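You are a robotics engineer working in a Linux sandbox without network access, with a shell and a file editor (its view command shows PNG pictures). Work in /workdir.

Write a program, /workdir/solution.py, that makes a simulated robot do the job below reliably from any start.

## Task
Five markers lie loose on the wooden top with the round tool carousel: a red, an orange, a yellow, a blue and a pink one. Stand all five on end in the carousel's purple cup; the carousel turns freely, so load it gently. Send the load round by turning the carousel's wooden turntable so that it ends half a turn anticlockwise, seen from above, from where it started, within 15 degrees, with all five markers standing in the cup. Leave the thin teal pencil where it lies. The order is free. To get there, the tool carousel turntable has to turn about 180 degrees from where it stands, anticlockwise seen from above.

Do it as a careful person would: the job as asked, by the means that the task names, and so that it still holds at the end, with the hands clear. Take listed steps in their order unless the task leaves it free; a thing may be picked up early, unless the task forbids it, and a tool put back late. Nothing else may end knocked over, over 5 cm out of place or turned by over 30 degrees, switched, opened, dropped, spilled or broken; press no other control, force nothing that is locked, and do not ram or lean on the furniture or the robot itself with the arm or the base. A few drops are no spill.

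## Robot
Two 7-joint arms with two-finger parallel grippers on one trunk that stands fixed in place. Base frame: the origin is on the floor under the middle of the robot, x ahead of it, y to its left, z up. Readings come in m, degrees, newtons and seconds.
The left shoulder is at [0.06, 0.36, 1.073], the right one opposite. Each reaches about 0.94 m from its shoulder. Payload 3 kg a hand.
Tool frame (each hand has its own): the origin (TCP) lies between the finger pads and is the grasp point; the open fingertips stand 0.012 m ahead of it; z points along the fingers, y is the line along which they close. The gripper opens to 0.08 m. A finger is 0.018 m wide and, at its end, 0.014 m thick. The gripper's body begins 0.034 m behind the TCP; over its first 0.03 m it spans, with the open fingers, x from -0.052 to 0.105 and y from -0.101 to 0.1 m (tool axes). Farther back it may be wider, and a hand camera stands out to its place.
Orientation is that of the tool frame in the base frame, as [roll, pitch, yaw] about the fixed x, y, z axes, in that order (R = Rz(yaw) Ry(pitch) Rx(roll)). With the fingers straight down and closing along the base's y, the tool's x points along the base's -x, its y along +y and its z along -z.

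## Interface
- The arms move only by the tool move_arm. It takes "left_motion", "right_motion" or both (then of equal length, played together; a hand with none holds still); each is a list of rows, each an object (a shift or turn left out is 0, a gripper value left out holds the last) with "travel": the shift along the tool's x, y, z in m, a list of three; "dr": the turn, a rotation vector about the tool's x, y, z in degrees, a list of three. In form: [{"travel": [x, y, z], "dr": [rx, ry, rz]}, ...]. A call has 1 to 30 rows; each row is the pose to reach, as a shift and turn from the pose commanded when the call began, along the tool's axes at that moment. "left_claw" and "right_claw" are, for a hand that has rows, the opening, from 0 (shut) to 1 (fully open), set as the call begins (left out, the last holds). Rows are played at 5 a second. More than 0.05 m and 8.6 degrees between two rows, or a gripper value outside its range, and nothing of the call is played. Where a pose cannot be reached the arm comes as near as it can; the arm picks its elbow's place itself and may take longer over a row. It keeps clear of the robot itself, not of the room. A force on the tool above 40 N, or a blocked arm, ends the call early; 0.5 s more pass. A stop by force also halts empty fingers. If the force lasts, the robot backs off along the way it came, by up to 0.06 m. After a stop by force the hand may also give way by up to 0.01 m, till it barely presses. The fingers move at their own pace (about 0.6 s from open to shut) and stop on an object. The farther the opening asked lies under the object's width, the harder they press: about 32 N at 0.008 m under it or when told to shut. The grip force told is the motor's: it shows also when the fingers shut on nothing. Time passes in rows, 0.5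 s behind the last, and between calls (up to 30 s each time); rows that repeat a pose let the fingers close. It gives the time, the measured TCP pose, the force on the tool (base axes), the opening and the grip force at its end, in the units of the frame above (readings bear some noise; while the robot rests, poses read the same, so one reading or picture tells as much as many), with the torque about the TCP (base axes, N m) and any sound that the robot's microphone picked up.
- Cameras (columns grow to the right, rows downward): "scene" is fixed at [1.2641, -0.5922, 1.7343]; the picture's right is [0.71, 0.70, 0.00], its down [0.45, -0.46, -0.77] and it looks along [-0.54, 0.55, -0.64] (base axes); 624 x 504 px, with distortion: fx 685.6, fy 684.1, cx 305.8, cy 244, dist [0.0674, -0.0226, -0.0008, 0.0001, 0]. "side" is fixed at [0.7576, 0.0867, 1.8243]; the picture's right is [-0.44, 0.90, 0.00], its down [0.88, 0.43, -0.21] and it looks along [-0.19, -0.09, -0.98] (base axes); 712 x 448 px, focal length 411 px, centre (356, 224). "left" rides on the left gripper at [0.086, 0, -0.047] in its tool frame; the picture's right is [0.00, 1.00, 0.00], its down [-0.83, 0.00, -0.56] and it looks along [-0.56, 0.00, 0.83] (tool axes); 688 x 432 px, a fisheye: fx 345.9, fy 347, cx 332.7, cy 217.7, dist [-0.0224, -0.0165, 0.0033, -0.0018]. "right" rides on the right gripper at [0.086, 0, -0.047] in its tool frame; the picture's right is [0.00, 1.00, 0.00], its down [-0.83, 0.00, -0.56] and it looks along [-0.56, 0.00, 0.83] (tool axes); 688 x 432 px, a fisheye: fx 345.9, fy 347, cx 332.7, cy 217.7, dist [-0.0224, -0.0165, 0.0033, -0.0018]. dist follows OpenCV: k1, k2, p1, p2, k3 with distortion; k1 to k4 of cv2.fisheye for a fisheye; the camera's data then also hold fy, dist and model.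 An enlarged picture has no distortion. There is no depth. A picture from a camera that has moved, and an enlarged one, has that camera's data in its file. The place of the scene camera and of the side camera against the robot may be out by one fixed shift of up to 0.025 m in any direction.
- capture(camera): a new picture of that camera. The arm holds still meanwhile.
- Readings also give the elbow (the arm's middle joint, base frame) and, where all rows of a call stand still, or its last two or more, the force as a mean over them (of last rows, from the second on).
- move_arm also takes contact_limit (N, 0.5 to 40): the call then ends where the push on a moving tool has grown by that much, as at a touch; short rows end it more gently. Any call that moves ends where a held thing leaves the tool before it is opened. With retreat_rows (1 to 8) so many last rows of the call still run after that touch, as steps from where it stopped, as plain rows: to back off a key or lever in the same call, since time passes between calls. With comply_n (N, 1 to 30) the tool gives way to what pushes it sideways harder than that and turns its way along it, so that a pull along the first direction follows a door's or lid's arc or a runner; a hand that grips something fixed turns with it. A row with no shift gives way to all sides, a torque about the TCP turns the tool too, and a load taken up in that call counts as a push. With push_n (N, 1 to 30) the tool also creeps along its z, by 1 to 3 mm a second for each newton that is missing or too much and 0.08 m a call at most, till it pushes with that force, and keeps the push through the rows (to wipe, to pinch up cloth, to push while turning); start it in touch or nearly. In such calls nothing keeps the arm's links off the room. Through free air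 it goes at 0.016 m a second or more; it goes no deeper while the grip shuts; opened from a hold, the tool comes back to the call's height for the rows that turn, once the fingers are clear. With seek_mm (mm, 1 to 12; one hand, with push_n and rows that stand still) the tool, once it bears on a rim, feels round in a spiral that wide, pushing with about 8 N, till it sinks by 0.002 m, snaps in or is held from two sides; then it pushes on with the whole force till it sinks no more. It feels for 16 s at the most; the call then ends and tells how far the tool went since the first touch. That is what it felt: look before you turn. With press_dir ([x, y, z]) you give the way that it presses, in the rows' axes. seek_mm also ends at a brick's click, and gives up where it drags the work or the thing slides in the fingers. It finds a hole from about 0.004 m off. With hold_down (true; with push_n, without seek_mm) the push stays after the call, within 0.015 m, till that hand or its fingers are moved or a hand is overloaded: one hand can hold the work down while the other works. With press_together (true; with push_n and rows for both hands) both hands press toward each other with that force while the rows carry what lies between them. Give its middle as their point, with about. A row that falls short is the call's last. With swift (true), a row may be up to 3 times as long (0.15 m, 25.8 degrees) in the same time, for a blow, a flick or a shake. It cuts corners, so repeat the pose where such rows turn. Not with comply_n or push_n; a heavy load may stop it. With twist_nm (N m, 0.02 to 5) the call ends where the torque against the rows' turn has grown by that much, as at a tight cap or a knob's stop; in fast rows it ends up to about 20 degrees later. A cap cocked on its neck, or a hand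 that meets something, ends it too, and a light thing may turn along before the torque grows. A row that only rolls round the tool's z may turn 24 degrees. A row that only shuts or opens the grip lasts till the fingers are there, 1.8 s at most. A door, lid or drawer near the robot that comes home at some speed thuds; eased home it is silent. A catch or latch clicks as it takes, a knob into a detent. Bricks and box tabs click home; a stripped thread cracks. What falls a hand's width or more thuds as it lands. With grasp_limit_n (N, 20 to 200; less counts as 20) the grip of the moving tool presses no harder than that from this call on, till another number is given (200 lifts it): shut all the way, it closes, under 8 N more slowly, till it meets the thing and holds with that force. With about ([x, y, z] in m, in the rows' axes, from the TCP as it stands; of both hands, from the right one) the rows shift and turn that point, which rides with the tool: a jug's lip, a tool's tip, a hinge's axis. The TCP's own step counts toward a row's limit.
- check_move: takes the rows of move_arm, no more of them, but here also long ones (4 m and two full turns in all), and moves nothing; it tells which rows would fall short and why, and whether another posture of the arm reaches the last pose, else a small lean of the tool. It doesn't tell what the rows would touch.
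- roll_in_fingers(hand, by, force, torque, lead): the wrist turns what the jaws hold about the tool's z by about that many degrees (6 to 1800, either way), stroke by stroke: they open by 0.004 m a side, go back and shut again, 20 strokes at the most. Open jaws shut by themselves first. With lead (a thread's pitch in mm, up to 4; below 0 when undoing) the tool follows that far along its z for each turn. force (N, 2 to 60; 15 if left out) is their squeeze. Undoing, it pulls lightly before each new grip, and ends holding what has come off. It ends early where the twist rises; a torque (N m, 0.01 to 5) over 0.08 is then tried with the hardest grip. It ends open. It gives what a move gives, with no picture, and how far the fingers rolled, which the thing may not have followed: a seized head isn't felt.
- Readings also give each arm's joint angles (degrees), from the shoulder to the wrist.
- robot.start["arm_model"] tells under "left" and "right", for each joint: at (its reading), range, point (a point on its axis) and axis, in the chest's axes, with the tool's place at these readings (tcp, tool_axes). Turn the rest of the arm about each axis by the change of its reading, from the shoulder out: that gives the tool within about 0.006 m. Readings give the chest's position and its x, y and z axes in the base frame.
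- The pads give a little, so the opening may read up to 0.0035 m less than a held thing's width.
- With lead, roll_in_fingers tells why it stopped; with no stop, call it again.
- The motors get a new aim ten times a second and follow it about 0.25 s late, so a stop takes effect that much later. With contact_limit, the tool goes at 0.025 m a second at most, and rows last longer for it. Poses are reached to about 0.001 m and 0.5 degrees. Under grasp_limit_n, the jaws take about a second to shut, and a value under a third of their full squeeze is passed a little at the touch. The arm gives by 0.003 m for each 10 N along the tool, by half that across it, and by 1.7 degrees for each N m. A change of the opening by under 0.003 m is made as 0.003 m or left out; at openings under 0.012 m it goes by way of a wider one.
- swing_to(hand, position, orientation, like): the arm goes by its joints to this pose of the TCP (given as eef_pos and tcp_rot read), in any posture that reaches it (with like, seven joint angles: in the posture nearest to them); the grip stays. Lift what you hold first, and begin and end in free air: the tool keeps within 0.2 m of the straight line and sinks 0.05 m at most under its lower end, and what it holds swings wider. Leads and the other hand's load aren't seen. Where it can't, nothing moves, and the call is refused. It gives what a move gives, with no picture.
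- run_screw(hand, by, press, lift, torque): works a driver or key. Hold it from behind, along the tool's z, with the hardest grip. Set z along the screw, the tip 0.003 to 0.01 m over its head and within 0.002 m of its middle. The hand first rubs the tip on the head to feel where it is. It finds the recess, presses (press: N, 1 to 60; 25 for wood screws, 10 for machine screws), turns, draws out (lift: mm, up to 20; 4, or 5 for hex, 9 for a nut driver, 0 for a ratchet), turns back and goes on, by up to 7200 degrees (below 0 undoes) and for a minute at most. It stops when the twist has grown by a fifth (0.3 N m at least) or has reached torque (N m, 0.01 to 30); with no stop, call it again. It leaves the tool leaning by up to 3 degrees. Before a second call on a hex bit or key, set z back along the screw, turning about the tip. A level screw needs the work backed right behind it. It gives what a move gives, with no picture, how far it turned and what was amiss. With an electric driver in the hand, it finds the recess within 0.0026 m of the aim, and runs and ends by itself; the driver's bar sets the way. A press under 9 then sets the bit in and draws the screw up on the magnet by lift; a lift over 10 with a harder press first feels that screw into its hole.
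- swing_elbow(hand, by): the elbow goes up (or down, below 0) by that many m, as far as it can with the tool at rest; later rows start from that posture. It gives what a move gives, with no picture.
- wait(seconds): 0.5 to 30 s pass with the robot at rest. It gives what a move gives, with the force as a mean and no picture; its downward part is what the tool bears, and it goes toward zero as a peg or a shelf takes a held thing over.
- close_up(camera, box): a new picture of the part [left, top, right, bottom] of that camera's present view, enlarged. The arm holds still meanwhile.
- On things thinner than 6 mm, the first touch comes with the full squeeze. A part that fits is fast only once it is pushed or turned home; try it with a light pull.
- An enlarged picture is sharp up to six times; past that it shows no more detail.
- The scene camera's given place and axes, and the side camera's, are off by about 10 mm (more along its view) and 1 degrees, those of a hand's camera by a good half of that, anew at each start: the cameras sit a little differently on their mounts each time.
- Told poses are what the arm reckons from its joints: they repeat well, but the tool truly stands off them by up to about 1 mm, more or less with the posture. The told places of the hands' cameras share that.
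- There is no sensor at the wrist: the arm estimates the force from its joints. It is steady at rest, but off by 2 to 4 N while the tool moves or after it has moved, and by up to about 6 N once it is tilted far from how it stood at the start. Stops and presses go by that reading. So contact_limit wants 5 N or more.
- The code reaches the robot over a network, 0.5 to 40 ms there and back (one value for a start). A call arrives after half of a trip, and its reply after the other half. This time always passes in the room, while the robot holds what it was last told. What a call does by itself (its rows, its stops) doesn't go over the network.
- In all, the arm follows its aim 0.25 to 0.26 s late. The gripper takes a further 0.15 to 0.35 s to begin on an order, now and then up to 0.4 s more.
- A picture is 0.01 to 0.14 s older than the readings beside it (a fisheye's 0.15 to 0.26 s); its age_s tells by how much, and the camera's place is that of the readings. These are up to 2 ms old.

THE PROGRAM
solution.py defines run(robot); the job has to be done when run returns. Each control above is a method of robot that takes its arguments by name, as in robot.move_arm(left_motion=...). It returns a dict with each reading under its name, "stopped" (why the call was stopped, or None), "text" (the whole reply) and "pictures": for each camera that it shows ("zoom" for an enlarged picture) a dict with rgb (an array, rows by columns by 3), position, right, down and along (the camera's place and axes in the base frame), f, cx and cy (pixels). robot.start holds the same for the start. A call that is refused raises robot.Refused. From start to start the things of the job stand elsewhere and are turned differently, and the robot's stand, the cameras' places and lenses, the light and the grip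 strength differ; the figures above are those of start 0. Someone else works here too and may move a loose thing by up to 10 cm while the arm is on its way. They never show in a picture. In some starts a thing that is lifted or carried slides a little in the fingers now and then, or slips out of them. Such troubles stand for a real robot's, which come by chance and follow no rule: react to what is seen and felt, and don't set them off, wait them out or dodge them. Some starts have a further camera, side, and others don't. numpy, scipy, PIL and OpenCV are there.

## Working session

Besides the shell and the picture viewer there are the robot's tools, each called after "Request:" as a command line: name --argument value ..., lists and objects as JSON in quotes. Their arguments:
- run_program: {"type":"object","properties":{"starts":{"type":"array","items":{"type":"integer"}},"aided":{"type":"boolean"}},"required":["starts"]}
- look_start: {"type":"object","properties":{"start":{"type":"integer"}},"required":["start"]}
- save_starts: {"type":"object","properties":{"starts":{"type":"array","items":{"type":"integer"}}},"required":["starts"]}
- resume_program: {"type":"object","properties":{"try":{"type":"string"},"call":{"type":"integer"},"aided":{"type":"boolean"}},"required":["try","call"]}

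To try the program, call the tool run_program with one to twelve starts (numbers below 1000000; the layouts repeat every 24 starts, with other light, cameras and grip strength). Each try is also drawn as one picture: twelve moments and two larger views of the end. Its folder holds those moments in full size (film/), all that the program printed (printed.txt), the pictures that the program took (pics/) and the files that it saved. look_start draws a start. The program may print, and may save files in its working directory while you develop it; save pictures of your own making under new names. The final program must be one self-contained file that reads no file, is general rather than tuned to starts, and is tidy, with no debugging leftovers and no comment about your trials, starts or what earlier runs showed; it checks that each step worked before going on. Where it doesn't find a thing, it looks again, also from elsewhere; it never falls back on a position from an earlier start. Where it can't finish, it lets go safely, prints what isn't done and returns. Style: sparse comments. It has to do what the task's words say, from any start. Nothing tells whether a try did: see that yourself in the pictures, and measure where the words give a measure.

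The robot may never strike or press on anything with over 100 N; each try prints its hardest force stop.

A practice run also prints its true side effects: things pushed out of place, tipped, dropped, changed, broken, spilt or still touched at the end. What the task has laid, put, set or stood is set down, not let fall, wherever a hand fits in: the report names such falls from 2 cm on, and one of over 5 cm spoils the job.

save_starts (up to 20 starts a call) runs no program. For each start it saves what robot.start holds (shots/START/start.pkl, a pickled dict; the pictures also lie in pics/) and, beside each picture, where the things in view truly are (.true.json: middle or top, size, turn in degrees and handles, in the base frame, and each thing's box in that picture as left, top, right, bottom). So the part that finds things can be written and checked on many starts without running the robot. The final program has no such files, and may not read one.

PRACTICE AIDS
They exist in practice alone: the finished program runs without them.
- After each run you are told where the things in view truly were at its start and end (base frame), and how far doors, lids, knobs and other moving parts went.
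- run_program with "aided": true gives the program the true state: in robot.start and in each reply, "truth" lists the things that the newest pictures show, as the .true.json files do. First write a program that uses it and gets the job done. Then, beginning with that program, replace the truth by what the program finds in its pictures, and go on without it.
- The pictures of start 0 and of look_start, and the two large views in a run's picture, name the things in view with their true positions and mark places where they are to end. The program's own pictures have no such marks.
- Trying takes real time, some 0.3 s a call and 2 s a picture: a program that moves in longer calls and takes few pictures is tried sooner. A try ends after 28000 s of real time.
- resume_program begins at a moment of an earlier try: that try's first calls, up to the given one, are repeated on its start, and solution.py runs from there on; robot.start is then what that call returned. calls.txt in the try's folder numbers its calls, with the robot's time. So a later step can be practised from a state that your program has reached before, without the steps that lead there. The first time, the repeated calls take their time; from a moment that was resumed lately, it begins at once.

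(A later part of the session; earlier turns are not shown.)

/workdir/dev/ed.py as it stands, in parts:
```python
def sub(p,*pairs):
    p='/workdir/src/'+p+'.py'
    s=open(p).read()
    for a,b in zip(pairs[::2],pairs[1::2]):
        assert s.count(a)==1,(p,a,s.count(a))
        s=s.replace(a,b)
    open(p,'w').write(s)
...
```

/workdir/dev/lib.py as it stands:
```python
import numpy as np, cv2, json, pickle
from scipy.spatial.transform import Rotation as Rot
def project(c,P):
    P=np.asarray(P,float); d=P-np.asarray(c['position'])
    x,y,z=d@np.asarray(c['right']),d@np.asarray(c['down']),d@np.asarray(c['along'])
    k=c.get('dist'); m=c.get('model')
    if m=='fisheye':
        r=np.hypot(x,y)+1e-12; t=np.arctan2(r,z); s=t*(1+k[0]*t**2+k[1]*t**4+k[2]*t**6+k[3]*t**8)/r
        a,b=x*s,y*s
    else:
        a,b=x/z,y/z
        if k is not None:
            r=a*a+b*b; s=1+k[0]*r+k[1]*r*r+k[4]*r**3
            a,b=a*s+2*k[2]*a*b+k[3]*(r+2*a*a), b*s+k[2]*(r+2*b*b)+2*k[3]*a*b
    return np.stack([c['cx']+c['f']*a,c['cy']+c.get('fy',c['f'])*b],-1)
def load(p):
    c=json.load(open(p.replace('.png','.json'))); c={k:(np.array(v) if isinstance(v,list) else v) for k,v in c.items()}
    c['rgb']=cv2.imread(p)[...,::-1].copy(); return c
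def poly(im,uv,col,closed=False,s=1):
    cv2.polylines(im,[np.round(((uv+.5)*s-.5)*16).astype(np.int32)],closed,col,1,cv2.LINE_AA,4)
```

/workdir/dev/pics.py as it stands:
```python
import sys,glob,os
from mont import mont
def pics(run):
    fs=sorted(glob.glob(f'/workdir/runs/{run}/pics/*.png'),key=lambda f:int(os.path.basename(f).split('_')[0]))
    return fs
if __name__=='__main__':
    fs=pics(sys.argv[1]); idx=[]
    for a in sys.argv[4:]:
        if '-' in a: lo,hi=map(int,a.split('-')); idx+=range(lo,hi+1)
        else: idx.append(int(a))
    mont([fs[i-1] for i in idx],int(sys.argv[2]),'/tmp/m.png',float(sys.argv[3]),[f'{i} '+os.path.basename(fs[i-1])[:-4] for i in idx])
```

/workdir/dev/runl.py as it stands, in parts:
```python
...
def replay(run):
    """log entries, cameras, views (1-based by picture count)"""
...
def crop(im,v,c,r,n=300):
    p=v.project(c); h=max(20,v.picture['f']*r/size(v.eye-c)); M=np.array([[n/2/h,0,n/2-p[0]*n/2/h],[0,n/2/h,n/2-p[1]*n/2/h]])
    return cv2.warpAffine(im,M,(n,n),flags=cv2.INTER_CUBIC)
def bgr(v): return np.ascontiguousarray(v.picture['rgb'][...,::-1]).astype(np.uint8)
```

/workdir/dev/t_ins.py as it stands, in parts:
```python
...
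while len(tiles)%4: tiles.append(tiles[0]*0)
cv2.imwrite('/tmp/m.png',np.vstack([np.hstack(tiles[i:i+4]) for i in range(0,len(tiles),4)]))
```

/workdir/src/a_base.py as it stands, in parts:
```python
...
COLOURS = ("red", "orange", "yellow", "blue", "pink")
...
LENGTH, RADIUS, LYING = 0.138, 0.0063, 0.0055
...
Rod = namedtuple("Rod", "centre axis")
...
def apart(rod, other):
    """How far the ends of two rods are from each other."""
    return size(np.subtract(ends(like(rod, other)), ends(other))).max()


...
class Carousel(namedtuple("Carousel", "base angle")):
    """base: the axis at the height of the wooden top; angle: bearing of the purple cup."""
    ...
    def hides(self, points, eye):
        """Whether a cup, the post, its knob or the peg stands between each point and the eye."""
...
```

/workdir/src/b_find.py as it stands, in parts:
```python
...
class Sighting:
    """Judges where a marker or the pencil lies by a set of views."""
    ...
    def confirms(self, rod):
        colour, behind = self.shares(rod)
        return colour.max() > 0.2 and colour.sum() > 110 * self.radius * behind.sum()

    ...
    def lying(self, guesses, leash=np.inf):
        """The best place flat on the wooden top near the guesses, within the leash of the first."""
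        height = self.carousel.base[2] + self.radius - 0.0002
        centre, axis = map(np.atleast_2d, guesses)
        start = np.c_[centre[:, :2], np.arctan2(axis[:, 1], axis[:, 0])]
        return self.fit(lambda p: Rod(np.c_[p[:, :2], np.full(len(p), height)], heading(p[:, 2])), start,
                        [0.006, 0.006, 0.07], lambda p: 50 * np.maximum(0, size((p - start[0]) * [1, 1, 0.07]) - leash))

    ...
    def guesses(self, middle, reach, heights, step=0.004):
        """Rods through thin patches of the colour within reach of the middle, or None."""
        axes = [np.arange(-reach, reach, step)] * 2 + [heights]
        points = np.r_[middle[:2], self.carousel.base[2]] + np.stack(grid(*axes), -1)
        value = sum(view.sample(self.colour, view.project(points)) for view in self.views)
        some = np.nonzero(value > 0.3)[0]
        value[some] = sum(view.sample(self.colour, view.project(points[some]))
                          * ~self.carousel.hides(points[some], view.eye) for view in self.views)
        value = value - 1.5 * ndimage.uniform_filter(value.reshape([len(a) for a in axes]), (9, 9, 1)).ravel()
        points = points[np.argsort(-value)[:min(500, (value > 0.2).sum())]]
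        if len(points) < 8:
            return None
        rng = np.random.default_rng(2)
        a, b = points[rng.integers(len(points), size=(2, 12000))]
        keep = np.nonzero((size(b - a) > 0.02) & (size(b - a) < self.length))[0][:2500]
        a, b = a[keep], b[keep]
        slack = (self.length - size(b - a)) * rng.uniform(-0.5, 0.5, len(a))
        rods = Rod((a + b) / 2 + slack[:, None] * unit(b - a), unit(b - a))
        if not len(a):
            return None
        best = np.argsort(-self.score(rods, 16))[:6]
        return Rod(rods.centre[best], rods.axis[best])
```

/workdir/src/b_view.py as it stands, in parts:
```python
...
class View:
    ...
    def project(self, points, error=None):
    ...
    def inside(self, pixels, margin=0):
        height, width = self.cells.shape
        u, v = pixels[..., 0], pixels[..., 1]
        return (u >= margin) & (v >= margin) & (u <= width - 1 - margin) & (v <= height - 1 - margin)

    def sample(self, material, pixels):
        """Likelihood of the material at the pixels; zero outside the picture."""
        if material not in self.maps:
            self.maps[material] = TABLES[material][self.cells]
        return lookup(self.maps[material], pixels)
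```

```bash
cd /workdir && cat src/e_job.py
```

```text
from d_hands import *  # DEV


class Stuck(Exception):
    pass


class Job:
    def __init__(self, robot):
        self.hands = Hands(robot)
        self.eyes = Eyes(robot, self.hands)
        self.arms = self.hands.arms
        self.world, self.busy, self.goal = None, None, None

    def dev(self, what, *rods):  # DEV
        import pickle  # DEV
        text = ""  # DEV
        ms = [t for t in getattr(self.eyes, "truth", []) if t["name"] == "marker"]  # DEV
        for rod in rods if ms else ():  # DEV
            t = min(ms, key=lambda t: size(t["centre"] - rod.centre))  # DEV
            text += f" err {(1000 * (rod.centre - t['centre'])).round().astype(int).tolist()} lean {np.degrees(np.arccos(abs(rod.axis[2]))):.0f}"  # DEV
        say(f"[{self.hands.state['t']:.0f} {self.eyes.count}]", what, text)  # DEV
        self.log = getattr(self, "log", []) + [(self.hands.state["t"], what, self.world and dict(self.world.rods), self.world and tuple(self.world.carousel), {n: c.error for n, c in self.eyes.cameras.items()}, self.eyes.count, getattr(self.eyes, "truth", []))]  # DEV
        pickle.dump([(t, w, r and {k: tuple(v) for k, v in r.items()}, *c) for t, w, r, *c in self.log], open("log.pkl", "wb"))  # DEV

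    # Moving about

    def go(self, arm, q, colour=None, held=None):
        """Swings the arm to the posture by a clear way; the other arm first goes back to its post."""
        if self.busy not in (None, arm):
            self.park()
        self.busy = arm
        room = self.world.room(arm, *([colour] if held else []))
        path = room.route(arm, self.hands.joints(arm), q, self.hands.width(arm), held)
        if path is None: self.dev("!! no route")  # DEV
        return path is not None and all(self.hands.swing(arm, step) for step in path)

    def park(self):
        arm = self.busy
        if arm is None:
            return
        for _ in range(3):
            if self.go(arm, self.world.posts[arm]):
                self.busy = None
                self.eyes.look(arm.name)
                return
            self.hands.shift(arm, 0.06 * UP + 0.03 * unit(arm.shoulder - self.hands.pose(arm)[1]), contact_limit=10)
        raise Stuck(f"the {arm.name} arm finds no way back")

    def look_from(self, arm, target, offsets, liking=lambda q, offsets: 0.0):
        """A view of the target from one of the offsets, or None."""
        room = self.world.room(arm)
        q, offsets, cost = find_looks(room, arm, self.eyes.mounts[arm], target, offsets, self.hands.width(arm))
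        if len(q):
            for index in np.argsort(cost + 0.4 * size(q - self.hands.joints(arm)) - liking(q, offsets))[:3]:
                if self.go(arm, q[index]):
                    return self.eyes.look(arm.name)
        return None

    def nearest_arm(self, point):
        return min(self.arms, key=lambda arm: size(arm.shoulder - point))

    def onlookers(self):
        return self.eyes.fixed + [arm.name for arm in self.arms if arm is not self.busy]

    # Finding things

    def take_posts(self, target):
        """Raises both hands to the sides, with their cameras on the target."""
        posts = {}
        for arm in self.arms:
            eye = arm.shoulder + [0.32, 0.06 * np.sign(arm.shoulder[1]), 0.29]
            nothing = np.full((1, 4), -9.0)
            q, _, cost = find_looks(Room(0.0, nothing, nothing), arm, self.eyes.mounts[arm], target, (eye - target)[None], 0.08)
            for index in np.argsort(cost + 0.3 * size(q - self.hands.joints(arm)))[:3]:
                if self.hands.swing(arm, q[index]):
                    break
            posts[arm] = self.hands.joints(arm)
        return posts

    def survey(self):
        views = list(self.eyes.latest.values())
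        for arm in self.arms:
            self.hands.shift(arm, np.array([-0.06, 0, 0.1]))
        for target in ([0.64, 0, 0.88], [0.85, 0.3, 0.88], [0.85, -0.3, 0.88], [0.4, 0, 0.8]):
            posts = self.take_posts(np.array(target))
            views += [self.eyes.look(name) for name in self.eyes.cameras]
            carousel, sureness = spot_carousel(views)
            if sureness > 0.22:
                break
        else:
            raise Stuck("the carousel is not in sight")
        carousel = adjust(views, carousel, [0.045, 0.02, 0.008])
        self.world = World(self.arms, posts, carousel, find_press(views, carousel.base[2]))
        for arm in self.arms:
            views += self.calibration_views(arm)
        self.park()
        carousel = adjust(views, carousel, [0.012, 0.004, 0.002])
        self.world.carousel, self.world.press = carousel, find_press(views, carousel.base[2])
        self.goal = carousel.angle + np.pi
        say(carousel.base.round(4), self.world.press and self.world.press.base.round(3), round(sureness, 2), {n: (1000 * c.error[:3]).round(1).tolist() for n, c in self.eyes.cameras.items()})  # DEV
        views = views[len(self.eyes.cameras):] + self.eyes.zoom(self.eyes.fixed, carousel.base + 0.25 * heading(carousel.angle + np.pi / 2), 0.33)
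        for colour in (*COLOURS, "pencil"):
            self.search_top(colour, views)
        self.world.mark_outline()

    def calibration_views(self, arm):
        """Views of the carousel with the hand turned so differently that its camera's place shows."""
        taken, views = [self.hands.pose(arm)[0]], []

        def novelty(q, offsets):
            frames = np.concatenate([np.broadcast_to(taken, (len(q), len(taken), 3, 3)), arm.forward(q)[0][:, None]], 1)
            spread = frames - frames.mean(1, keepdims=True)
            info = np.einsum("nkji,nkjl->nil", spread, spread) + 0.05 * np.eye(3)
            nearest = size(frames[:, :-1] - frames[:, -1:]).sum(-1).min(1)
            return 0.8 * np.log(np.linalg.det(info)) + np.minimum(nearest, 1.2) - 3 * size(offsets)

        for distances in ([0.33], [0.27, 0.33], [0.22, 0.28]):
            view = self.look_from(arm, self.world.carousel.base + UP * 0.07, dome(distances, [42, 58, 74]), novelty)
            if view:
                taken.append(self.hands.pose(arm)[0])
                views.append(view)
        return views

    def search_top(self, colour, views):
        """Looks for the thing lying on the wooden top, where it may rest on another."""
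        world = self.world
        sight = Sighting(views, colour, world.carousel)
        guesses = sight.guesses(world.carousel.base, 0.62, [LYING])
        rod = guesses and sight.lying(guesses)
        if not rod or not sight.confirms(rod) or np.sort(sight.shares(rod)[0])[-2:].sum() < 0.5:
            self.dev(f"!! {colour} not on top {rod and rod.centre.round(3)} {rod and (100 * sight.shares(rod)).astype(int).tolist()}")  # DEV
            return False
        if colour != "pencil" and sphere_gap(rod_spheres(colour, rod)[None], world.things(colour))[0] < -0.003:
            rod = sight.free(rod)
        world.rods[colour] = rod
        self.dev(f"{colour} on top {rod.centre.round(3)} {sight.shares(rod).max(1).round(2)}", rod)  # DEV
        return True

    def follow(self, arm, wanted):
        """Checks the loose things that the hand's camera shows; a marker that is gone counts as lost."""
        world, view = self.world, self.eyes.look(arm.name)
        for colour, old in list(world.rods.items()):
            sight = Sighting([view], colour, world.carousel)
            if colour == wanted and not world.lies(colour):
                sight.views += self.eyes.zoom(self.onlookers(), old.centre, 0.13)
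                same = new = sight.free(old)
            elif world.lies(colour) and (colour == wanted or size(view.eye - old.centre) < 0.33
                                         and sight.shares(old).sum() > 0.4):
                same = sight.lying(old, 0.009)
                new = sight.lying(sight.guesses(old.centre, 0.2, [LYING], 0.003) or old)
            else:
                continue
            if sight.score(new) > sight.score(same) + 0.12 and sight.confirms(new):
                world.rods[colour] = new
                self.dev(f"!! {colour} moved {1000 * apart(new, old):.0f} {sight.score(new).round(2)} {sight.score(same).round(2)}", new)  # DEV
            elif sight.confirms(same):
                if colour == wanted:
                    slide = 0.5 * world.lies(colour) * (old.centre - same.centre) @ same.axis
                    world.rods[colour] = Rod(same.centre + slide * same.axis, same.axis)
            elif colour == wanted or colour != "pencil" and sight.shares(same)[1, 0] > 0.4:
                self.dev(f"!! {colour} gone {sight.shares(same).T.round(2)}")  # DEV
                del world.rods[colour]

    def check_angle(self, views):
        old = self.world.carousel
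        new = follow_turn(views, old)
        if new:
            self.world.turn_by(new.angle - old.angle)
        if not new or abs(new.angle - old.angle) > 0.02: self.dev(f"angle {new and np.degrees(new.angle - old.angle).round(1)}")  # DEV
        return new is not None

    def see_cup(self, views):
        """Finds the markers that stand in the purple cup."""
        world = self.world
        self.check_angle(views)
        self.dev(f"cup {len(views)}")  # DEV
        for colour in COLOURS:
            if colour not in world.rods or world.in_cup(colour):
                old = world.rods.get(colour)  # DEV
                sight = Sighting(views, colour, world.carousel)
                world.rods[colour] = sight.standing(world.carousel.cup())
                if (sight.tips(world.rods[colour]) > 0.35).sum() < 2:
                    self.dev(f"!! {colour} not in cup {(100 * sight.tips(world.rods[colour])).astype(int).tolist()}")  # DEV
                    del world.rods[colour]
                if old and (colour not in world.rods or apart(world.rods[colour], old) > 0.02): self.dev(f"  {colour} shifted {colour in world.rods and round(1000 * apart(world.rods[colour], old))}")  # DEV

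    def check_cup(self, arm):
        middle = self.world.carousel.cup() + UP * 0.09
        views = [self.eyes.look(arm.name)] if arm is self.busy else []
        view = self.look_from(arm, middle, dome([0.17, 0.21, 0.26], [60, 72, 84]),
                              lambda q, offsets: 4 * unit(offsets)[:, 2] - 5 * size(offsets))
        self.see_cup(views + ([view] if view else []) + self.eyes.zoom(self.onlookers(), middle, 0.15))

    def search(self, colour):
        """Looks for a lost marker, from ever more places."""
        self.park()
        world, base = self.world, self.world.carousel.base
        views = [self.eyes.look(name) for name in self.eyes.cameras]
        self.check_angle(views)
        if self.search_top(colour, views):
            return
        self.check_cup(self.nearest_arm(world.carousel.cup()))
        if colour in world.rods:
            return
        views = [self.eyes.latest[self.busy.name]] if self.busy else []
        self.park()
        views += self.eyes.zoom(self.onlookers(), base + UP * 0.06, 0.25)
        for bearing in np.radians([0, 90, 180, 270, 0]):
            if self.search_carousel(colour, views) or self.search_top(colour, views):
                return
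            target = base + 0.17 * heading(bearing)
            view = self.look_from(self.nearest_arm(target), target, dome([0.35], [55, 70, 85]))
            views += [view] if view else []

    def search_carousel(self, colour, views):
        """Looks for the marker in the other cups, and lying on the carousel or against it."""
        sight = Sighting(views, colour, self.world.carousel)
        guesses = sight.guesses(self.world.carousel.base, 0.22, np.arange(0.005, 0.175, 0.006), 0.005)
        rods = [sight.standing(self.world.carousel.cup(index)) for index in range(4)]
        rods += [sight.free(guesses)] if guesses else []
        rods = [rod for rod in rods if (sight.tips(rod) > 0.5).sum() > 1 and sight.confirms(rod)]
        if rods:
            self.world.rods[colour] = max(rods, key=sight.score)
            self.dev(f"!! {colour} elsewhere {(self.world.rods[colour].centre - self.world.carousel.base).round(3)} {[sight.score(r).round(2) for r in rods]}", self.world.rods[colour])  # DEV
        return bool(rods)

    # Handling markers

    def pick(self, colour, grasp):
        """Takes the marker and lifts it; gives the placing that would put it back, or None."""
        arm, hands, world = grasp.arm, self.hands, self.world
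        planned = world.rods[colour]
        if not self.go(arm, grasp.q_above):
            world.failed.append(grasp.q_above)
            return None
        hands.grip(arm, grasp.opening)
        self.follow(arm, colour)
        if colour not in world.rods or apart(world.rods[colour], planned) > 0.012:
            return None
        rod = like(world.rods[colour], planned)
        self.dev(f"hover {1000 * apart(rod, planned):.1f}", rod)  # DEV
        spin = turn(np.cross(planned.axis, rod.axis))
        rot, pos = spin @ grasp.rot, rod.centre + spin @ (grasp.pos - planned.centre) - grasp.drawn
        if world.room(arm, colour).slide_gap(rot[None], pos[None], grasp.way[None], grasp.opening)[0] < 0.001:
            self.dev("!! blocked")  # DEV
            return None
        home = None
        if hands.lower(arm, rot, pos, not world.lies(colour)) < 0.003:
            if grasp.drawn.any():
                hands.shift(arm, UP * 0.001)
                hands.shift(arm, grasp.drawn, step=0.005, contact_limit=10)
            hands.grip(arm, 0.0)
            self.dev(f"grip w={hands.width(arm)} F={hands.read(arm, 'force')} z={1000 * (hands.pose(arm)[1] - pos)[2]:.1f}")  # DEV
            if hands.holds(arm):
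                home = hands.pose(arm)
            else:
                self.dev(f"!! missed w={hands.width(arm)}")  # DEV
                hands.grip(arm, grasp.opening)
        way = grasp.way
        if home and world.lies(colour) and depth_inside(world.outline, [rod.centre]) < 0.06 and hands.shift(arm, UP * SKIM):
            step, way = world.room(arm, colour).inroad(arm, hands.joints(arm), grasp.held), way - UP * SKIM
            self.dev(f"inroad {step.round(2)}")  # DEV
            if step.any():
                hands.shift(arm, step, step=0.015)
        hands.shift(arm, way)
        if home and hands.holds(arm):
            return Placing(*home, grasp.way, moved(grasp.held, *home), grasp.q_above, 9.0)
        hands.grip(arm, grasp.opening)
        world.failed.append(grasp.q_above)
        self.follow(arm, colour)
        return None

    def check_hold(self, arm, colour, held):
        """Where the marker sits in the fingers now."""
        rot, pos = self.hands.pose(arm)
        expected = moved(held, rot, pos)
        views = [self.eyes.look(arm.name)] + self.eyes.zoom(self.onlookers(), expected.centre, 0.13)
        sight = Sighting(views, colour, self.world.carousel)
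        rod = sight.held(rot, pos, held)
        self.dev(f"hold moved {1000 * apart(rod, expected):.1f} {(100 * sight.shares(rod)).astype(int).tolist()} w={self.hands.width(arm)}", expected, rod)  # DEV
        if not sight.confirms(rod) or apart(rod, expected) < 0.004:
            return held
        rod = moved(rod, rot.T, -pos @ rot)
        return Rod(rod.centre * [1, 0, 1], unit(rod.axis * [1, 0, 1]))

    def set_down(self, arm, colour, held, find):
        """Carries the marker to one of the placings that find(held) offers and lets it go there.

        Gives the hold if the marker is still in the hand, else None.
        """
        hands, world, checked = self.hands, self.world, False
        for _ in range(7):
            options = find(held) if hands.holds(arm) else []
            if not options:
                break
            now = hands.joints(arm)
            placing = min(options, key=lambda p: p.cost + world.grudge(p) + (0.6 if checked else 0.08) * size(p.q_above - now))
            upright = abs(placing.rod.axis[2]) > 0.7
            self.dev(f"place {placing.cost:.1f} {(1000 * (placing.rod.centre - world.carousel.cup())).round()} of {len(options)}")  # DEV
            if not self.go(arm, placing.q_above, colour, held):
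                world.failed += [placing.q_above] * hands.holds(arm)
                continue
            if not checked or size(placing.q_above - now) > 0.5:
                checked, before = True, held
                held = self.check_hold(arm, colour, held)
                if held is not before:
                    continue
            if hands.lower(arm, placing.rot, placing.pos, upright) < (0.013 if upright else 0.008):
                if not hands.holds(arm):
                    break
                hands.grip(arm, RELEASED)
                world.rods[colour] = placing.rod
                if upright:
                    hands.shift(arm, -0.03 * placing.rot[:, 2], step=0.007)
                hands.shift(arm, UP * HOVER)
                return None
            if hands.holds(arm):
                hands.glide(arm, placing.rot, placing.pos + placing.way)
                world.failed.append(placing.q_above)
                checked = False
                if upright:
                    self.see_cup([self.eyes.look(arm.name)]
                                 + self.eyes.zoom(self.onlookers(), world.carousel.cup() + UP * 0.09, 0.15))
        if hands.holds(arm):
            return held
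        self.dev("!! slipped")  # DEV
        hands.grip(arm, RELEASED)
        hands.shift(arm, UP * max(0.0, world.carousel.base[2] + 0.27 - hands.pose(arm)[1][2]), contact_limit=10)
        del world.rods[colour]
        return None

    def move_marker(self, move):
        colour, arm, world = move.colour, move.grasp.arm, self.world
        self.dev(f"== {colour} {arm.name} {'B' if move.grasp.held.axis[0] > 0 else 'A'}{np.degrees(np.arcsin(move.grasp.held.axis[2])):.0f} direct={move.direct} open={move.grasp.opening:.3f} drag={size(move.grasp.drawn):.2f} cost={move.cost:.1f}")  # DEV
        home, held = self.pick(colour, move.grasp), move.grasp.held
        if home is None:
            return
        if move.direct:
            held = self.set_down(arm, colour, held, lambda hold: find_placings(world.room(arm, colour), arm, hold, world.slots()))
            if held is None:
                if world.in_cup(colour):
                    self.check_cup(arm)
                return
        spots = world.spots(colour, world.handicaps(world.slots()))
        world.laid.append(colour)
        if self.set_down(arm, colour, held, lambda hold: [home, *find_layings(world.room(arm, colour), arm, hold, spots, home.rod)]):
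            raise Stuck(f"there is no place to put the {colour} marker down")
        if colour in world.rods:
            self.follow(arm, colour)

    def load(self):
        world, searches = self.world, dict.fromkeys(COLOURS, 0)
        for _ in range(30):
            for colour in COLOURS:
                if colour not in world.rods and searches[colour] < 6:
                    self.search(colour)
                    searches[colour] += 1 if colour in world.rods else 6
            move = None if all(map(world.in_cup, COLOURS)) else world.next_move(self.busy)
            if move is None:
                return
            self.move_marker(move)

    # Turning

    def stroke(self, grasp, angle):
        arm, hands, world = grasp.arm, self.hands, self.world
        if not self.go(arm, grasp.q_above):
            return False
        hands.grip(arm, grasp.opening)
        if hands.glide(arm, grasp.rot, grasp.pos, contact_limit=8) and hands.grip(arm, 0.0, 20) > KNOB_RADIUS:
            done = 0.0
            for part in np.linspace(0, angle, int(abs(angle) / 1.7) + 2)[1:]:
                there = hands.glide(arm, turn(UP * part) @ grasp.rot, grasp.pos)
                done += wrap(turn_between(turn(UP * done) @ grasp.rot, hands.pose(arm)[0])[2])
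                self.dev(f"turned {np.degrees(done):.1f} F={hands.read(arm, 'force')} w={hands.width(arm)}")  # DEV
                if not there:
                    break
            world.turn_by(done)
        hands.grip(arm, grasp.opening)
        hands.shift(arm, -0.06 * hands.pose(arm)[0][:, 2])
        return True

    def turn_to(self, goal, tolerance):
        world = self.world
        for _ in range(10):
            angle = goal - world.carousel.angle
            if abs(angle) < np.radians(tolerance):
                return
            options = [(grasp.cost + world.grudge(grasp) + 0.2 * (arm is not self.busy), grasp, got) for arm in self.arms
                       for grasp, got in find_stroke(world, arm, angle)]
            if not options:
                return
            _, grasp, got = min(options, key=lambda option: option[0])
            self.dev(f"== stroke {grasp.arm.name} {np.degrees(got):.0f} of {np.degrees(angle):.0f} z={grasp.rot[:, 2].round(2)}")  # DEV
            before = world.carousel.angle
            if self.stroke(grasp, got):
                self.check_angle([self.eyes.look(grasp.arm.name)] + self.eyes.zoom(self.onlookers(), world.carousel.base + UP * 0.07, 0.16))
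            if abs(world.carousel.angle - before) < 0.3 * abs(got):
                world.failed.append(grasp.q_above)

    def undone(self):
        if self.goal is None:
            return ["the markers are not in the cup and the carousel is not turned"]
        faults = [f"the {colour} marker does not stand in the cup" for colour in COLOURS if not self.world.in_cup(colour)]
        short = np.degrees(self.goal - self.world.carousel.angle)
        return faults + [f"the carousel is {short:.0f} degrees short of half a turn"] * int(abs(short) > 10)

    def work(self):
        self.survey()
        if self.world.effort(0.0) > 5:  # part of the turn comes first where it brings the cup nearer
            angle = min(np.radians([0, 60, 80, 100, 130]), key=lambda angle: self.world.effort(angle) + 0.5 * angle)
            self.turn_to(self.world.carousel.angle + angle, 15)
        for _ in range(2):
            self.load()
            self.turn_to(self.goal, 5)
            self.check_cup(self.busy or self.arms[0])
            if not self.undone():
                break
        self.park()

    def let_go(self):
        """Sets down what the hand still holds, right where it is, and takes the hand away."""
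        arm, hands = self.busy, self.hands
        if arm is None:
            return
        if hands.holds(arm):
            rot, pos = hands.pose(arm)
            drop = hand_floor(rot[None], pos[None], 2 * RADIUS)[0] - self.world.carousel.base[2]
            hands.shift(arm, -UP * drop, step=0.01, contact_limit=6)
        hands.grip(arm, min(0.08, hands.width(arm) + 0.01))
        hands.shift(arm, UP * 0.12, contact_limit=10)


def run(robot):
    job = Job(robot)
    try:
        job.work()
    except Exception as trouble:
        import traceback; traceback.print_exc()  # DEV
        print(f"Stopped: {trouble!r}")
        job.let_go()
    print("Not done: " + "; ".join(job.undone()) if job.undone() else "Done.")
```

```bash
cd /workdir && cat dev/runl.py dev/ed.py dev/lg.sh mk.sh build.py; ls dev runs shots | tr '\n' ' '; head -20 runs/015_start10/dev.txt | cut -c1-250; ls runs/015_start10/pics | head -60 | tr '\n' ' '
```

```text
from runv import *
from pics import pics
def replay(run):
    """log entries, cameras, views (1-based by picture count)"""
    log=pickle.load(open(f'/workdir/runs/{run}/log.pkl','rb'))
    fs=pics(run); d=os.path.dirname(fs[0])+'/'
    cams={n:Camera(n,load(d+f'000_{n}.png')) for n in ('scene','side','left','right') if os.path.exists(d+f'000_{n}.png')}
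    for n,c in cams.items(): c.error=log[-1][4][n]
    names=[];last={}
    for f in fs:
        n=os.path.basename(f)[:-4].split('_')[1]; pos=np.array(json.load(open(f.replace('.png','.json')))['position'])
        if n=='zoom': n=min(last,key=lambda k:size(last[k]-pos))
        else: last[n]=pos
        names.append(n)
    def view(i):
        v=View(cams[names[i-1]],load(fs[i-1])); v.file=os.path.basename(fs[i-1])[:-4]; v.i=i; return v
    return log,cams,view
def outline(im,v,rod,col=(0,255,0),r=RADIUS):
    a,b=ends(rod); ac=unit(np.cross(rod.axis,unit(rod.centre-v.eye)))*r
    P=np.vstack([np.linspace(a+ac,b+ac,8),np.linspace(b-ac,a-ac,8)]); px=v.project(P)
    if (px>-5e3).all(): cv2.polylines(im,[(px*16).astype(np.int32)],True,col,1,cv2.LINE_AA,4)
def crop(im,v,c,r,n=300):
    p=v.project(c); h=max(20,v.picture['f']*r/size(v.eye-c)); M=np.array([[n/2/h,0,n/2-p[0]*n/2/h],[0,n/2/h,n/2-p[1]*n/2/h]])
    return cv2.warpAffine(im,M,(n,n),flags=cv2.INTER_CUBIC)
def bgr(v): return np.ascontiguousarray(v.picture['rgb'][...,::-1]).astype(np.uint8)
def sub(p,*pairs):
    p='/workdir/src/'+p+'.py'
    s=open(p).read()
    for a,b in zip(pairs[::2],pairs[1::2]):
        assert s.count(a)==1,(p,a,s.count(a))
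        s=s.replace(a,b)
    open(p,'w').write(s)
def between(p,a,b,new):
    p='/workdir/src/'+p+'.py'
    s=open(p).read()
    assert s.count(a)==1,(p,a,s.count(a))
    i=s.index(a); j=s.index(b,i+len(a)) if b else len(s)
    open(p,'w').write(s[:i]+new+s[j:])
#!/bin/sh
sed -e 's/stop=stopped[^:]*: /stop=/' -e 's/; the commanded.*err=/ err=/' -e 's/ lean 90//g' /workdir/runs/$1/dev.txt | cut -c1-200
#!/bin/sh
cd /workdir && python3 build.py a_base b_view b_find c_plan d_hands e_job "$@" && python3 -c "import ast;ast.parse(open('solution.py').read())" && wc -l solution.py
import sys,re
dev='--final' not in sys.argv
parts=[a for a in sys.argv[1:] if not a.startswith('--')]
out=[]
for p in parts:
    for l in open(f'/workdir/src/{p}.py'):
        if re.match(r'from [a-z]_\w+ import \*',l): continue
        if '# DEV' in l and not dev: continue
        out.append(l)
    out.append('\n\n')
s=re.sub(r'\n{4,}','\n\n\n',''.join(out)).rstrip()+'\n'
open('/workdir/solution.py','w').write(s)
dev: a.txt b.txt cls.py colp.py cols.pkl cols.py ed.py geo.py handv.py lg.sh lib.py m0.png m1.png mont.py ov.py pics.py runl.py runv.py t_ba0.py t_band.py t_coarse.py t_cup.py t_dbg.py t_dims.py t_fk.py t_h.py t_ins.py t_plan.py t_pre.py t_rods.py t_shift.py t_slip.py t_spots.py truth.py  runs: 003_start0 004_start0 005_start0 006_start8 007_start11 007_start2 007_start33 008_start8 009_start0 009_start8 010_start11 010_start2 010_start22 010_start3 011_start11 011_start2 011_start22 011_start3 012_start2 013_start2 014_start2 015_start1 015_start10 015_start2 015_start4 015_start5 015_start6 015_start7 015_start9 016_start7 017_start7 018_start7 019_start9 020_start9  shots: 0 1 10 11 12 13 14 15 16 17 18 19 2 20 21 22 23 24 25 26 27 28 29 3 30 31 32 33 34 35 36 37 38 39 4 5 6 7 8 9 [ 0.3583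 -0.0924  0.8507] [0.728 0.256 0.851] 0.62 {'scene': [-15.8, 0.9, 26.2], 'right': [-5.3, -0.9, -6.7], 'left': [0.5, 1.8, 3.8], 'side': [-4.7, 15.0, -10.5]}
[38 18] red on top [ 0.505 -0.24   0.856] [0.61 0.55]  err [0, 0, 0] lean 90
[38 18] orange on top [ 0.604 -0.204  0.856] [0.69 0.54]  err [2, 0, 0] lean 90
[38 18] yellow on top [ 0.559 -0.106  0.856] [0.51 0.61]  err [1, 0, 0] lean 90
[38 18] blue on top [0.506 0.009 0.856] [0.65 0.35]  err [1, 2, 0] lean 90
[38 18] pink on top [0.634 0.052 0.856] [0.68 0.06]  err [-1, 0, 0] lean 90
[38 18] !! pencil not on top [ 0.742 -0.681  0.854] [[18, 0, 0, 0, 0, 0, 0, 0, 0, 0, 0, 0], [2, 21, 7, 0, 9, 1, 0, 0, 0, 0, 0, 0]] 
[38 18] == stroke left 80 of 80 z=[ 0.  0. -1.] 
[83 18] turned 80.2 F=[-2.7, -2.3, -0.9] w=0.0274 
[86 22] == blue left B45 direct=True open=0.032 drag=0.00 cost=0.1 
[94 23] hover 1.5  err [1, 0, 0] lean 90
[100 23] grip w=0.0122 F=[-3.1, -1.8, 2.9] z=0.1 
[101 23] place 0.1 [  8.  22. 101.] of 58 
[109 27] hold moved 3.6 [[57, 5, 22, 61], [6, 12, 7, 8]] w=0.0104  err [1, 3, 1] lean 7 err [-2, 2, 1] lean 6
[125 32] cup 5 
[125 32] == orange right B45 direct=True open=0.032 drag=0.00 cost=0.2 
[136 34] hover 1.5  err [1, -1, 0] lean 90
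[142 34] grip w=0.0122 F=[-1.1, 0.5, -0.5] z=0.5 
[143 34] inroad [-0.04  0.02  0.  ] 
[146 34] place 0.6 [ 23.   3. 101.] of 58 
000_left.json 000_left.png 000_right.json 000_right.png 000_scene.json 000_scene.png 000_side.json 000_side.png 006_scene.json 006_scene.png 007_right.json 007_right.png 008_left.json 008_left.png 009_side.json 009_side.png 012_right.json 012_right.png 014_right.json 014_right.png 018_right.json 018_right.png 021_right.json 021_right.png 023_left.json 023_left.png 026_left.json 026_left.png 029_left.json 029_left.png 033_left.json 033_left.png 034_zoom.json 034_zoom.png 035_zoom.json 035_zoom.png 046_left.json 046_left.png 047_zoom.json 047_zoom.png 048_zoom.json 048_zoom.png 049_zoom.json 049_zoom.png 055_left.json 055_left.png 068_left.json 068_left.png 069_zoom.json 069_zoom.png 070_zoom.json 070_zoom.png 071_zoom.json 071_zoom.png 077_left.json 077_left.png 080_left.json 080_left.png 081_zoom.json 081_zoom.png 
```

```bash
cd /workdir && export OMP_NUM_THREADS=1 OPENBLAS_NUM_THREADS=1 && cat dev/runv.py | head -30; cat > dev/t_top.py <<'EOF'
import sys,glob,time
from runl import *
for run in sorted(r.split('/')[-1] for p in sys.argv[1:] for r in glob.glob('/workdir/runs/'+p)):
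    log,cams,view=replay(run)
    t,w,rods,car,errs,count,truth=log[0]
    car=Carousel(*car)
    views=[view(i) for i in range(len(cams)+1,count+1)]
    out=[]
    t0=time.process_time()
    for colour in (*COLOURS,'pencil'):
        sight=Sighting(views,colour,car)
        g=sight.guesses(car.base,0.62,[LYING]); rod=g and sight.lying(g)
        ref=[e[2][colour] for e in log[:8] if colour in e[2]]
        out.append(f"{colour[:3]} {rod and (round(1000*apart(rod,Rod(*ref[0]))) if ref else rod.centre.round(3))} {rod and sight.confirms(rod)}")
    print(run,out,round(time.process_time()-t0,1))
EOF
python3 - <<'EOF'
import sys; sys.path.insert(0,'/workdir/dev')
from ed import *
sub('b_find','''        value[some] = sum(view.sample(self.colour, view.project(points[some]))
                          * ~self.carousel.hides(points[some], view.eye) for view in self.views)
''','''        votes = np.array([view.sample(self.colour, view.project(points[some]))
                          * ~self.carousel.hides(points[some], view.eye) for view in self.views])
        value[some] = votes.sum(0) - 0.7 * (len(votes) > 2) * votes.max(0)
''')
EOF
cd dev && python3 t_top.py '015*' '011*'
```

```text
from truth import *
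from b_find import *
from lib import load,poly
from mont import mont
import os,time
np.set_printoptions(suppress=True,precision=1,linewidth=160)
def views_of(run):
    d=f'/workdir/runs/{run}/pics/'
    fs=sorted(glob.glob(d+'*.png'))
    cams={n:Camera(n,load(d+f'000_{n}.png')) for n in ('scene','side','left','right') if os.path.exists(d+f'000_{n}.png')}
    vs=[]
    for f in fs:
        if not os.path.exists(f.replace('.png','.json')): continue
        n=os.path.basename(f)[:-4].split('_')[1]; p=load(f)
        if n=='zoom':
            n=[k for k in ('scene','side') if k in cams and size(p['position']-load(d+f'000_{k}.png')['position'])<1e-3]
            n=n[0] if n else p.get('camera') or [v for v in vs if v.camera.on_hand and size(v.picture['position']-p['position'])<0.002][-1].camera.name
            zoom=True
        else: zoom=False
        v=View(cams[n],p); v.zoom=zoom; v.file=os.path.basename(f); vs.append(v)
    return cams,vs
011_start11 ['red 1 True', 'ora 1 True', 'yel 1 True', 'blu 1 True', 'pin 2 True', 'pen 1 True'] 8.9
011_start2 ['red 1 True', 'ora 0 True', 'yel 1 True', 'blu 1 True', 'pin 2 True', 'pen 2 True'] 7.0
011_start22 ['red 1 True', 'ora 2 True', 'yel 1 True', 'blu 1 True', 'pin 1 True', 'pen 2 True'] 8.4
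011_start3 ['red 3 True', 'ora 1 True', 'yel 1 True', 'blu 1 True', 'pin 1 True', 'pen 1 True'] 6.7
015_start1 ['red 1 True', 'ora 1 True', 'yel 1 True', 'blu 2 True', 'pin 4 True', 'pen 5 True'] 6.7
015_start10 ['red 1 True', 'ora 1 True', 'yel 1 True', 'blu 1 True', 'pin 1 True', 'pen [ 0.7 -0.9  0.9] False'] 8.0
015_start2 ['red 1 True', 'ora 1 True', 'yel 2 True', 'blu 1 True', 'pin 1 True', 'pen 2 True'] 9.7
015_start4 ['red 1 True', 'ora 1 True', 'yel 1 True', 'blu 1 True', 'pin 1 True', 'pen 2 True'] 7.7
015_start5 ['red 1 True', 'ora 2 True', 'yel 0 True', 'blu 0 True', 'pin 1 True', 'pen 4 True'] 7.3
015_start6 ['red 1 True', 'ora 2 True', 'yel 1 True', 'blu 2 True', 'pin 2 True', 'pen 410 False'] 7.4
015_start7 ['red 1 True', 'ora 1 True', 'yel 0 True', 'blu 1 True', 'pin 1 True', 'pen 1 False'] 7.9
015_start9 ['red 2 True', 'ora 1 True', 'yel 0 True', 'blu 0 True', 'pin 1 True', 'pen 8 True'] 8.9
```

```bash
cd /workdir/dev && export OMP_NUM_THREADS=1 OPENBLAS_NUM_THREADS=1 && grep -h pencil ../runs/015*/dev.txt | cut -c1-160 | head -20; cat > t_pen.py <<'EOF'
import sys,glob,time
from runl import *
rows=[]
for run in sys.argv[1:]:
    log,cams,view=replay(run)
    t,w,rods,car,errs,count,truth=log[0]
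    car=Carousel(*car)
    views=[view(i) for i in range(len(cams)+1,count+1)]
    p=[x for e in log[:40] for x in e[6] if 'pencil' in x['name']][0]
    c=np.array(p['centre']); print(run,p)
    ims=[];ms=[]
    for v in views:
        if not v.inside(v.project(c)): continue
        v.sample('pencil',np.zeros((1,2)))
        ims.append(crop(bgr(v),v,c,0.1,150)); ms.append(crop(cv2.cvtColor((v.maps['pencil']*255).astype(np.uint8),cv2.COLOR_GRAY2BGR),v,c,0.1,150))
    for r in (ims,ms): rows.append(np.hstack((r+[r[0]*0]*10)[:10]))
cv2.imwrite('/tmp/m.png',np.vstack(rows))
EOF
python3 t_pen.py 015_start10 015_start6 015_start7
```

```text
[43 18] pencil on top [0.913 0.051 0.852] [0.86 0.87]  err [126, -96, -4] lean 90
[38 18] !! pencil not on top [ 0.742 -0.681  0.854] [[18, 0, 0, 0, 0, 0, 0, 0, 0, 0, 0, 0], [2, 21, 7, 0, 9, 1, 0, 0, 0, 0, 0, 0]] 
[43 18] pencil on top [1.015 0.049 0.853] [0.74 0.87]  err [94, -114, -3] lean 90
[41 18] pencil on top [ 0.945 -0.001  0.853] [0.88 0.78]  err [99, -116, -3] lean 90
[40 18] pencil on top [0.916 0.031 0.854] [0.82 0.9 ]  err [129, -91, -2] lean 90
[42 18] pencil on top [0.905 0.052 0.854] [0.61 0.84]  err [170, 52, -2] lean 90
[44 18] pencil on top [0.951 0.047 0.853] [0.73 0.77]  err [142, -48, -3] lean 90
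[38 18] pencil on top [0.802 0.001 0.854] [0.75 0.89]  err [122, -108, -2] lean 90
015_start10 {'name': 'colored pencil', 'centre': [0.758, -0.05, 0.853], 'size': [0.144, 0.008, 0.007], 'yaw': -180.0, 'tilt': 0, 'foot_top_z': [0.85, 0.857]}
015_start6 {'name': 'colored pencil', 'centre': [0.891, 0.05, 0.853], 'size': [0.144, 0.008, 0.007], 'yaw': 180.0, 'tilt': 0, 'foot_top_z': [0.85, 0.857]}
015_start7 {'name': 'colored pencil', 'centre': [0.941, 0.05, 0.853], 'size': [0.144, 0.008, 0.007], 'yaw': 180.0, 'tilt': 0, 'foot_top_z': [0.85, 0.857]}
```

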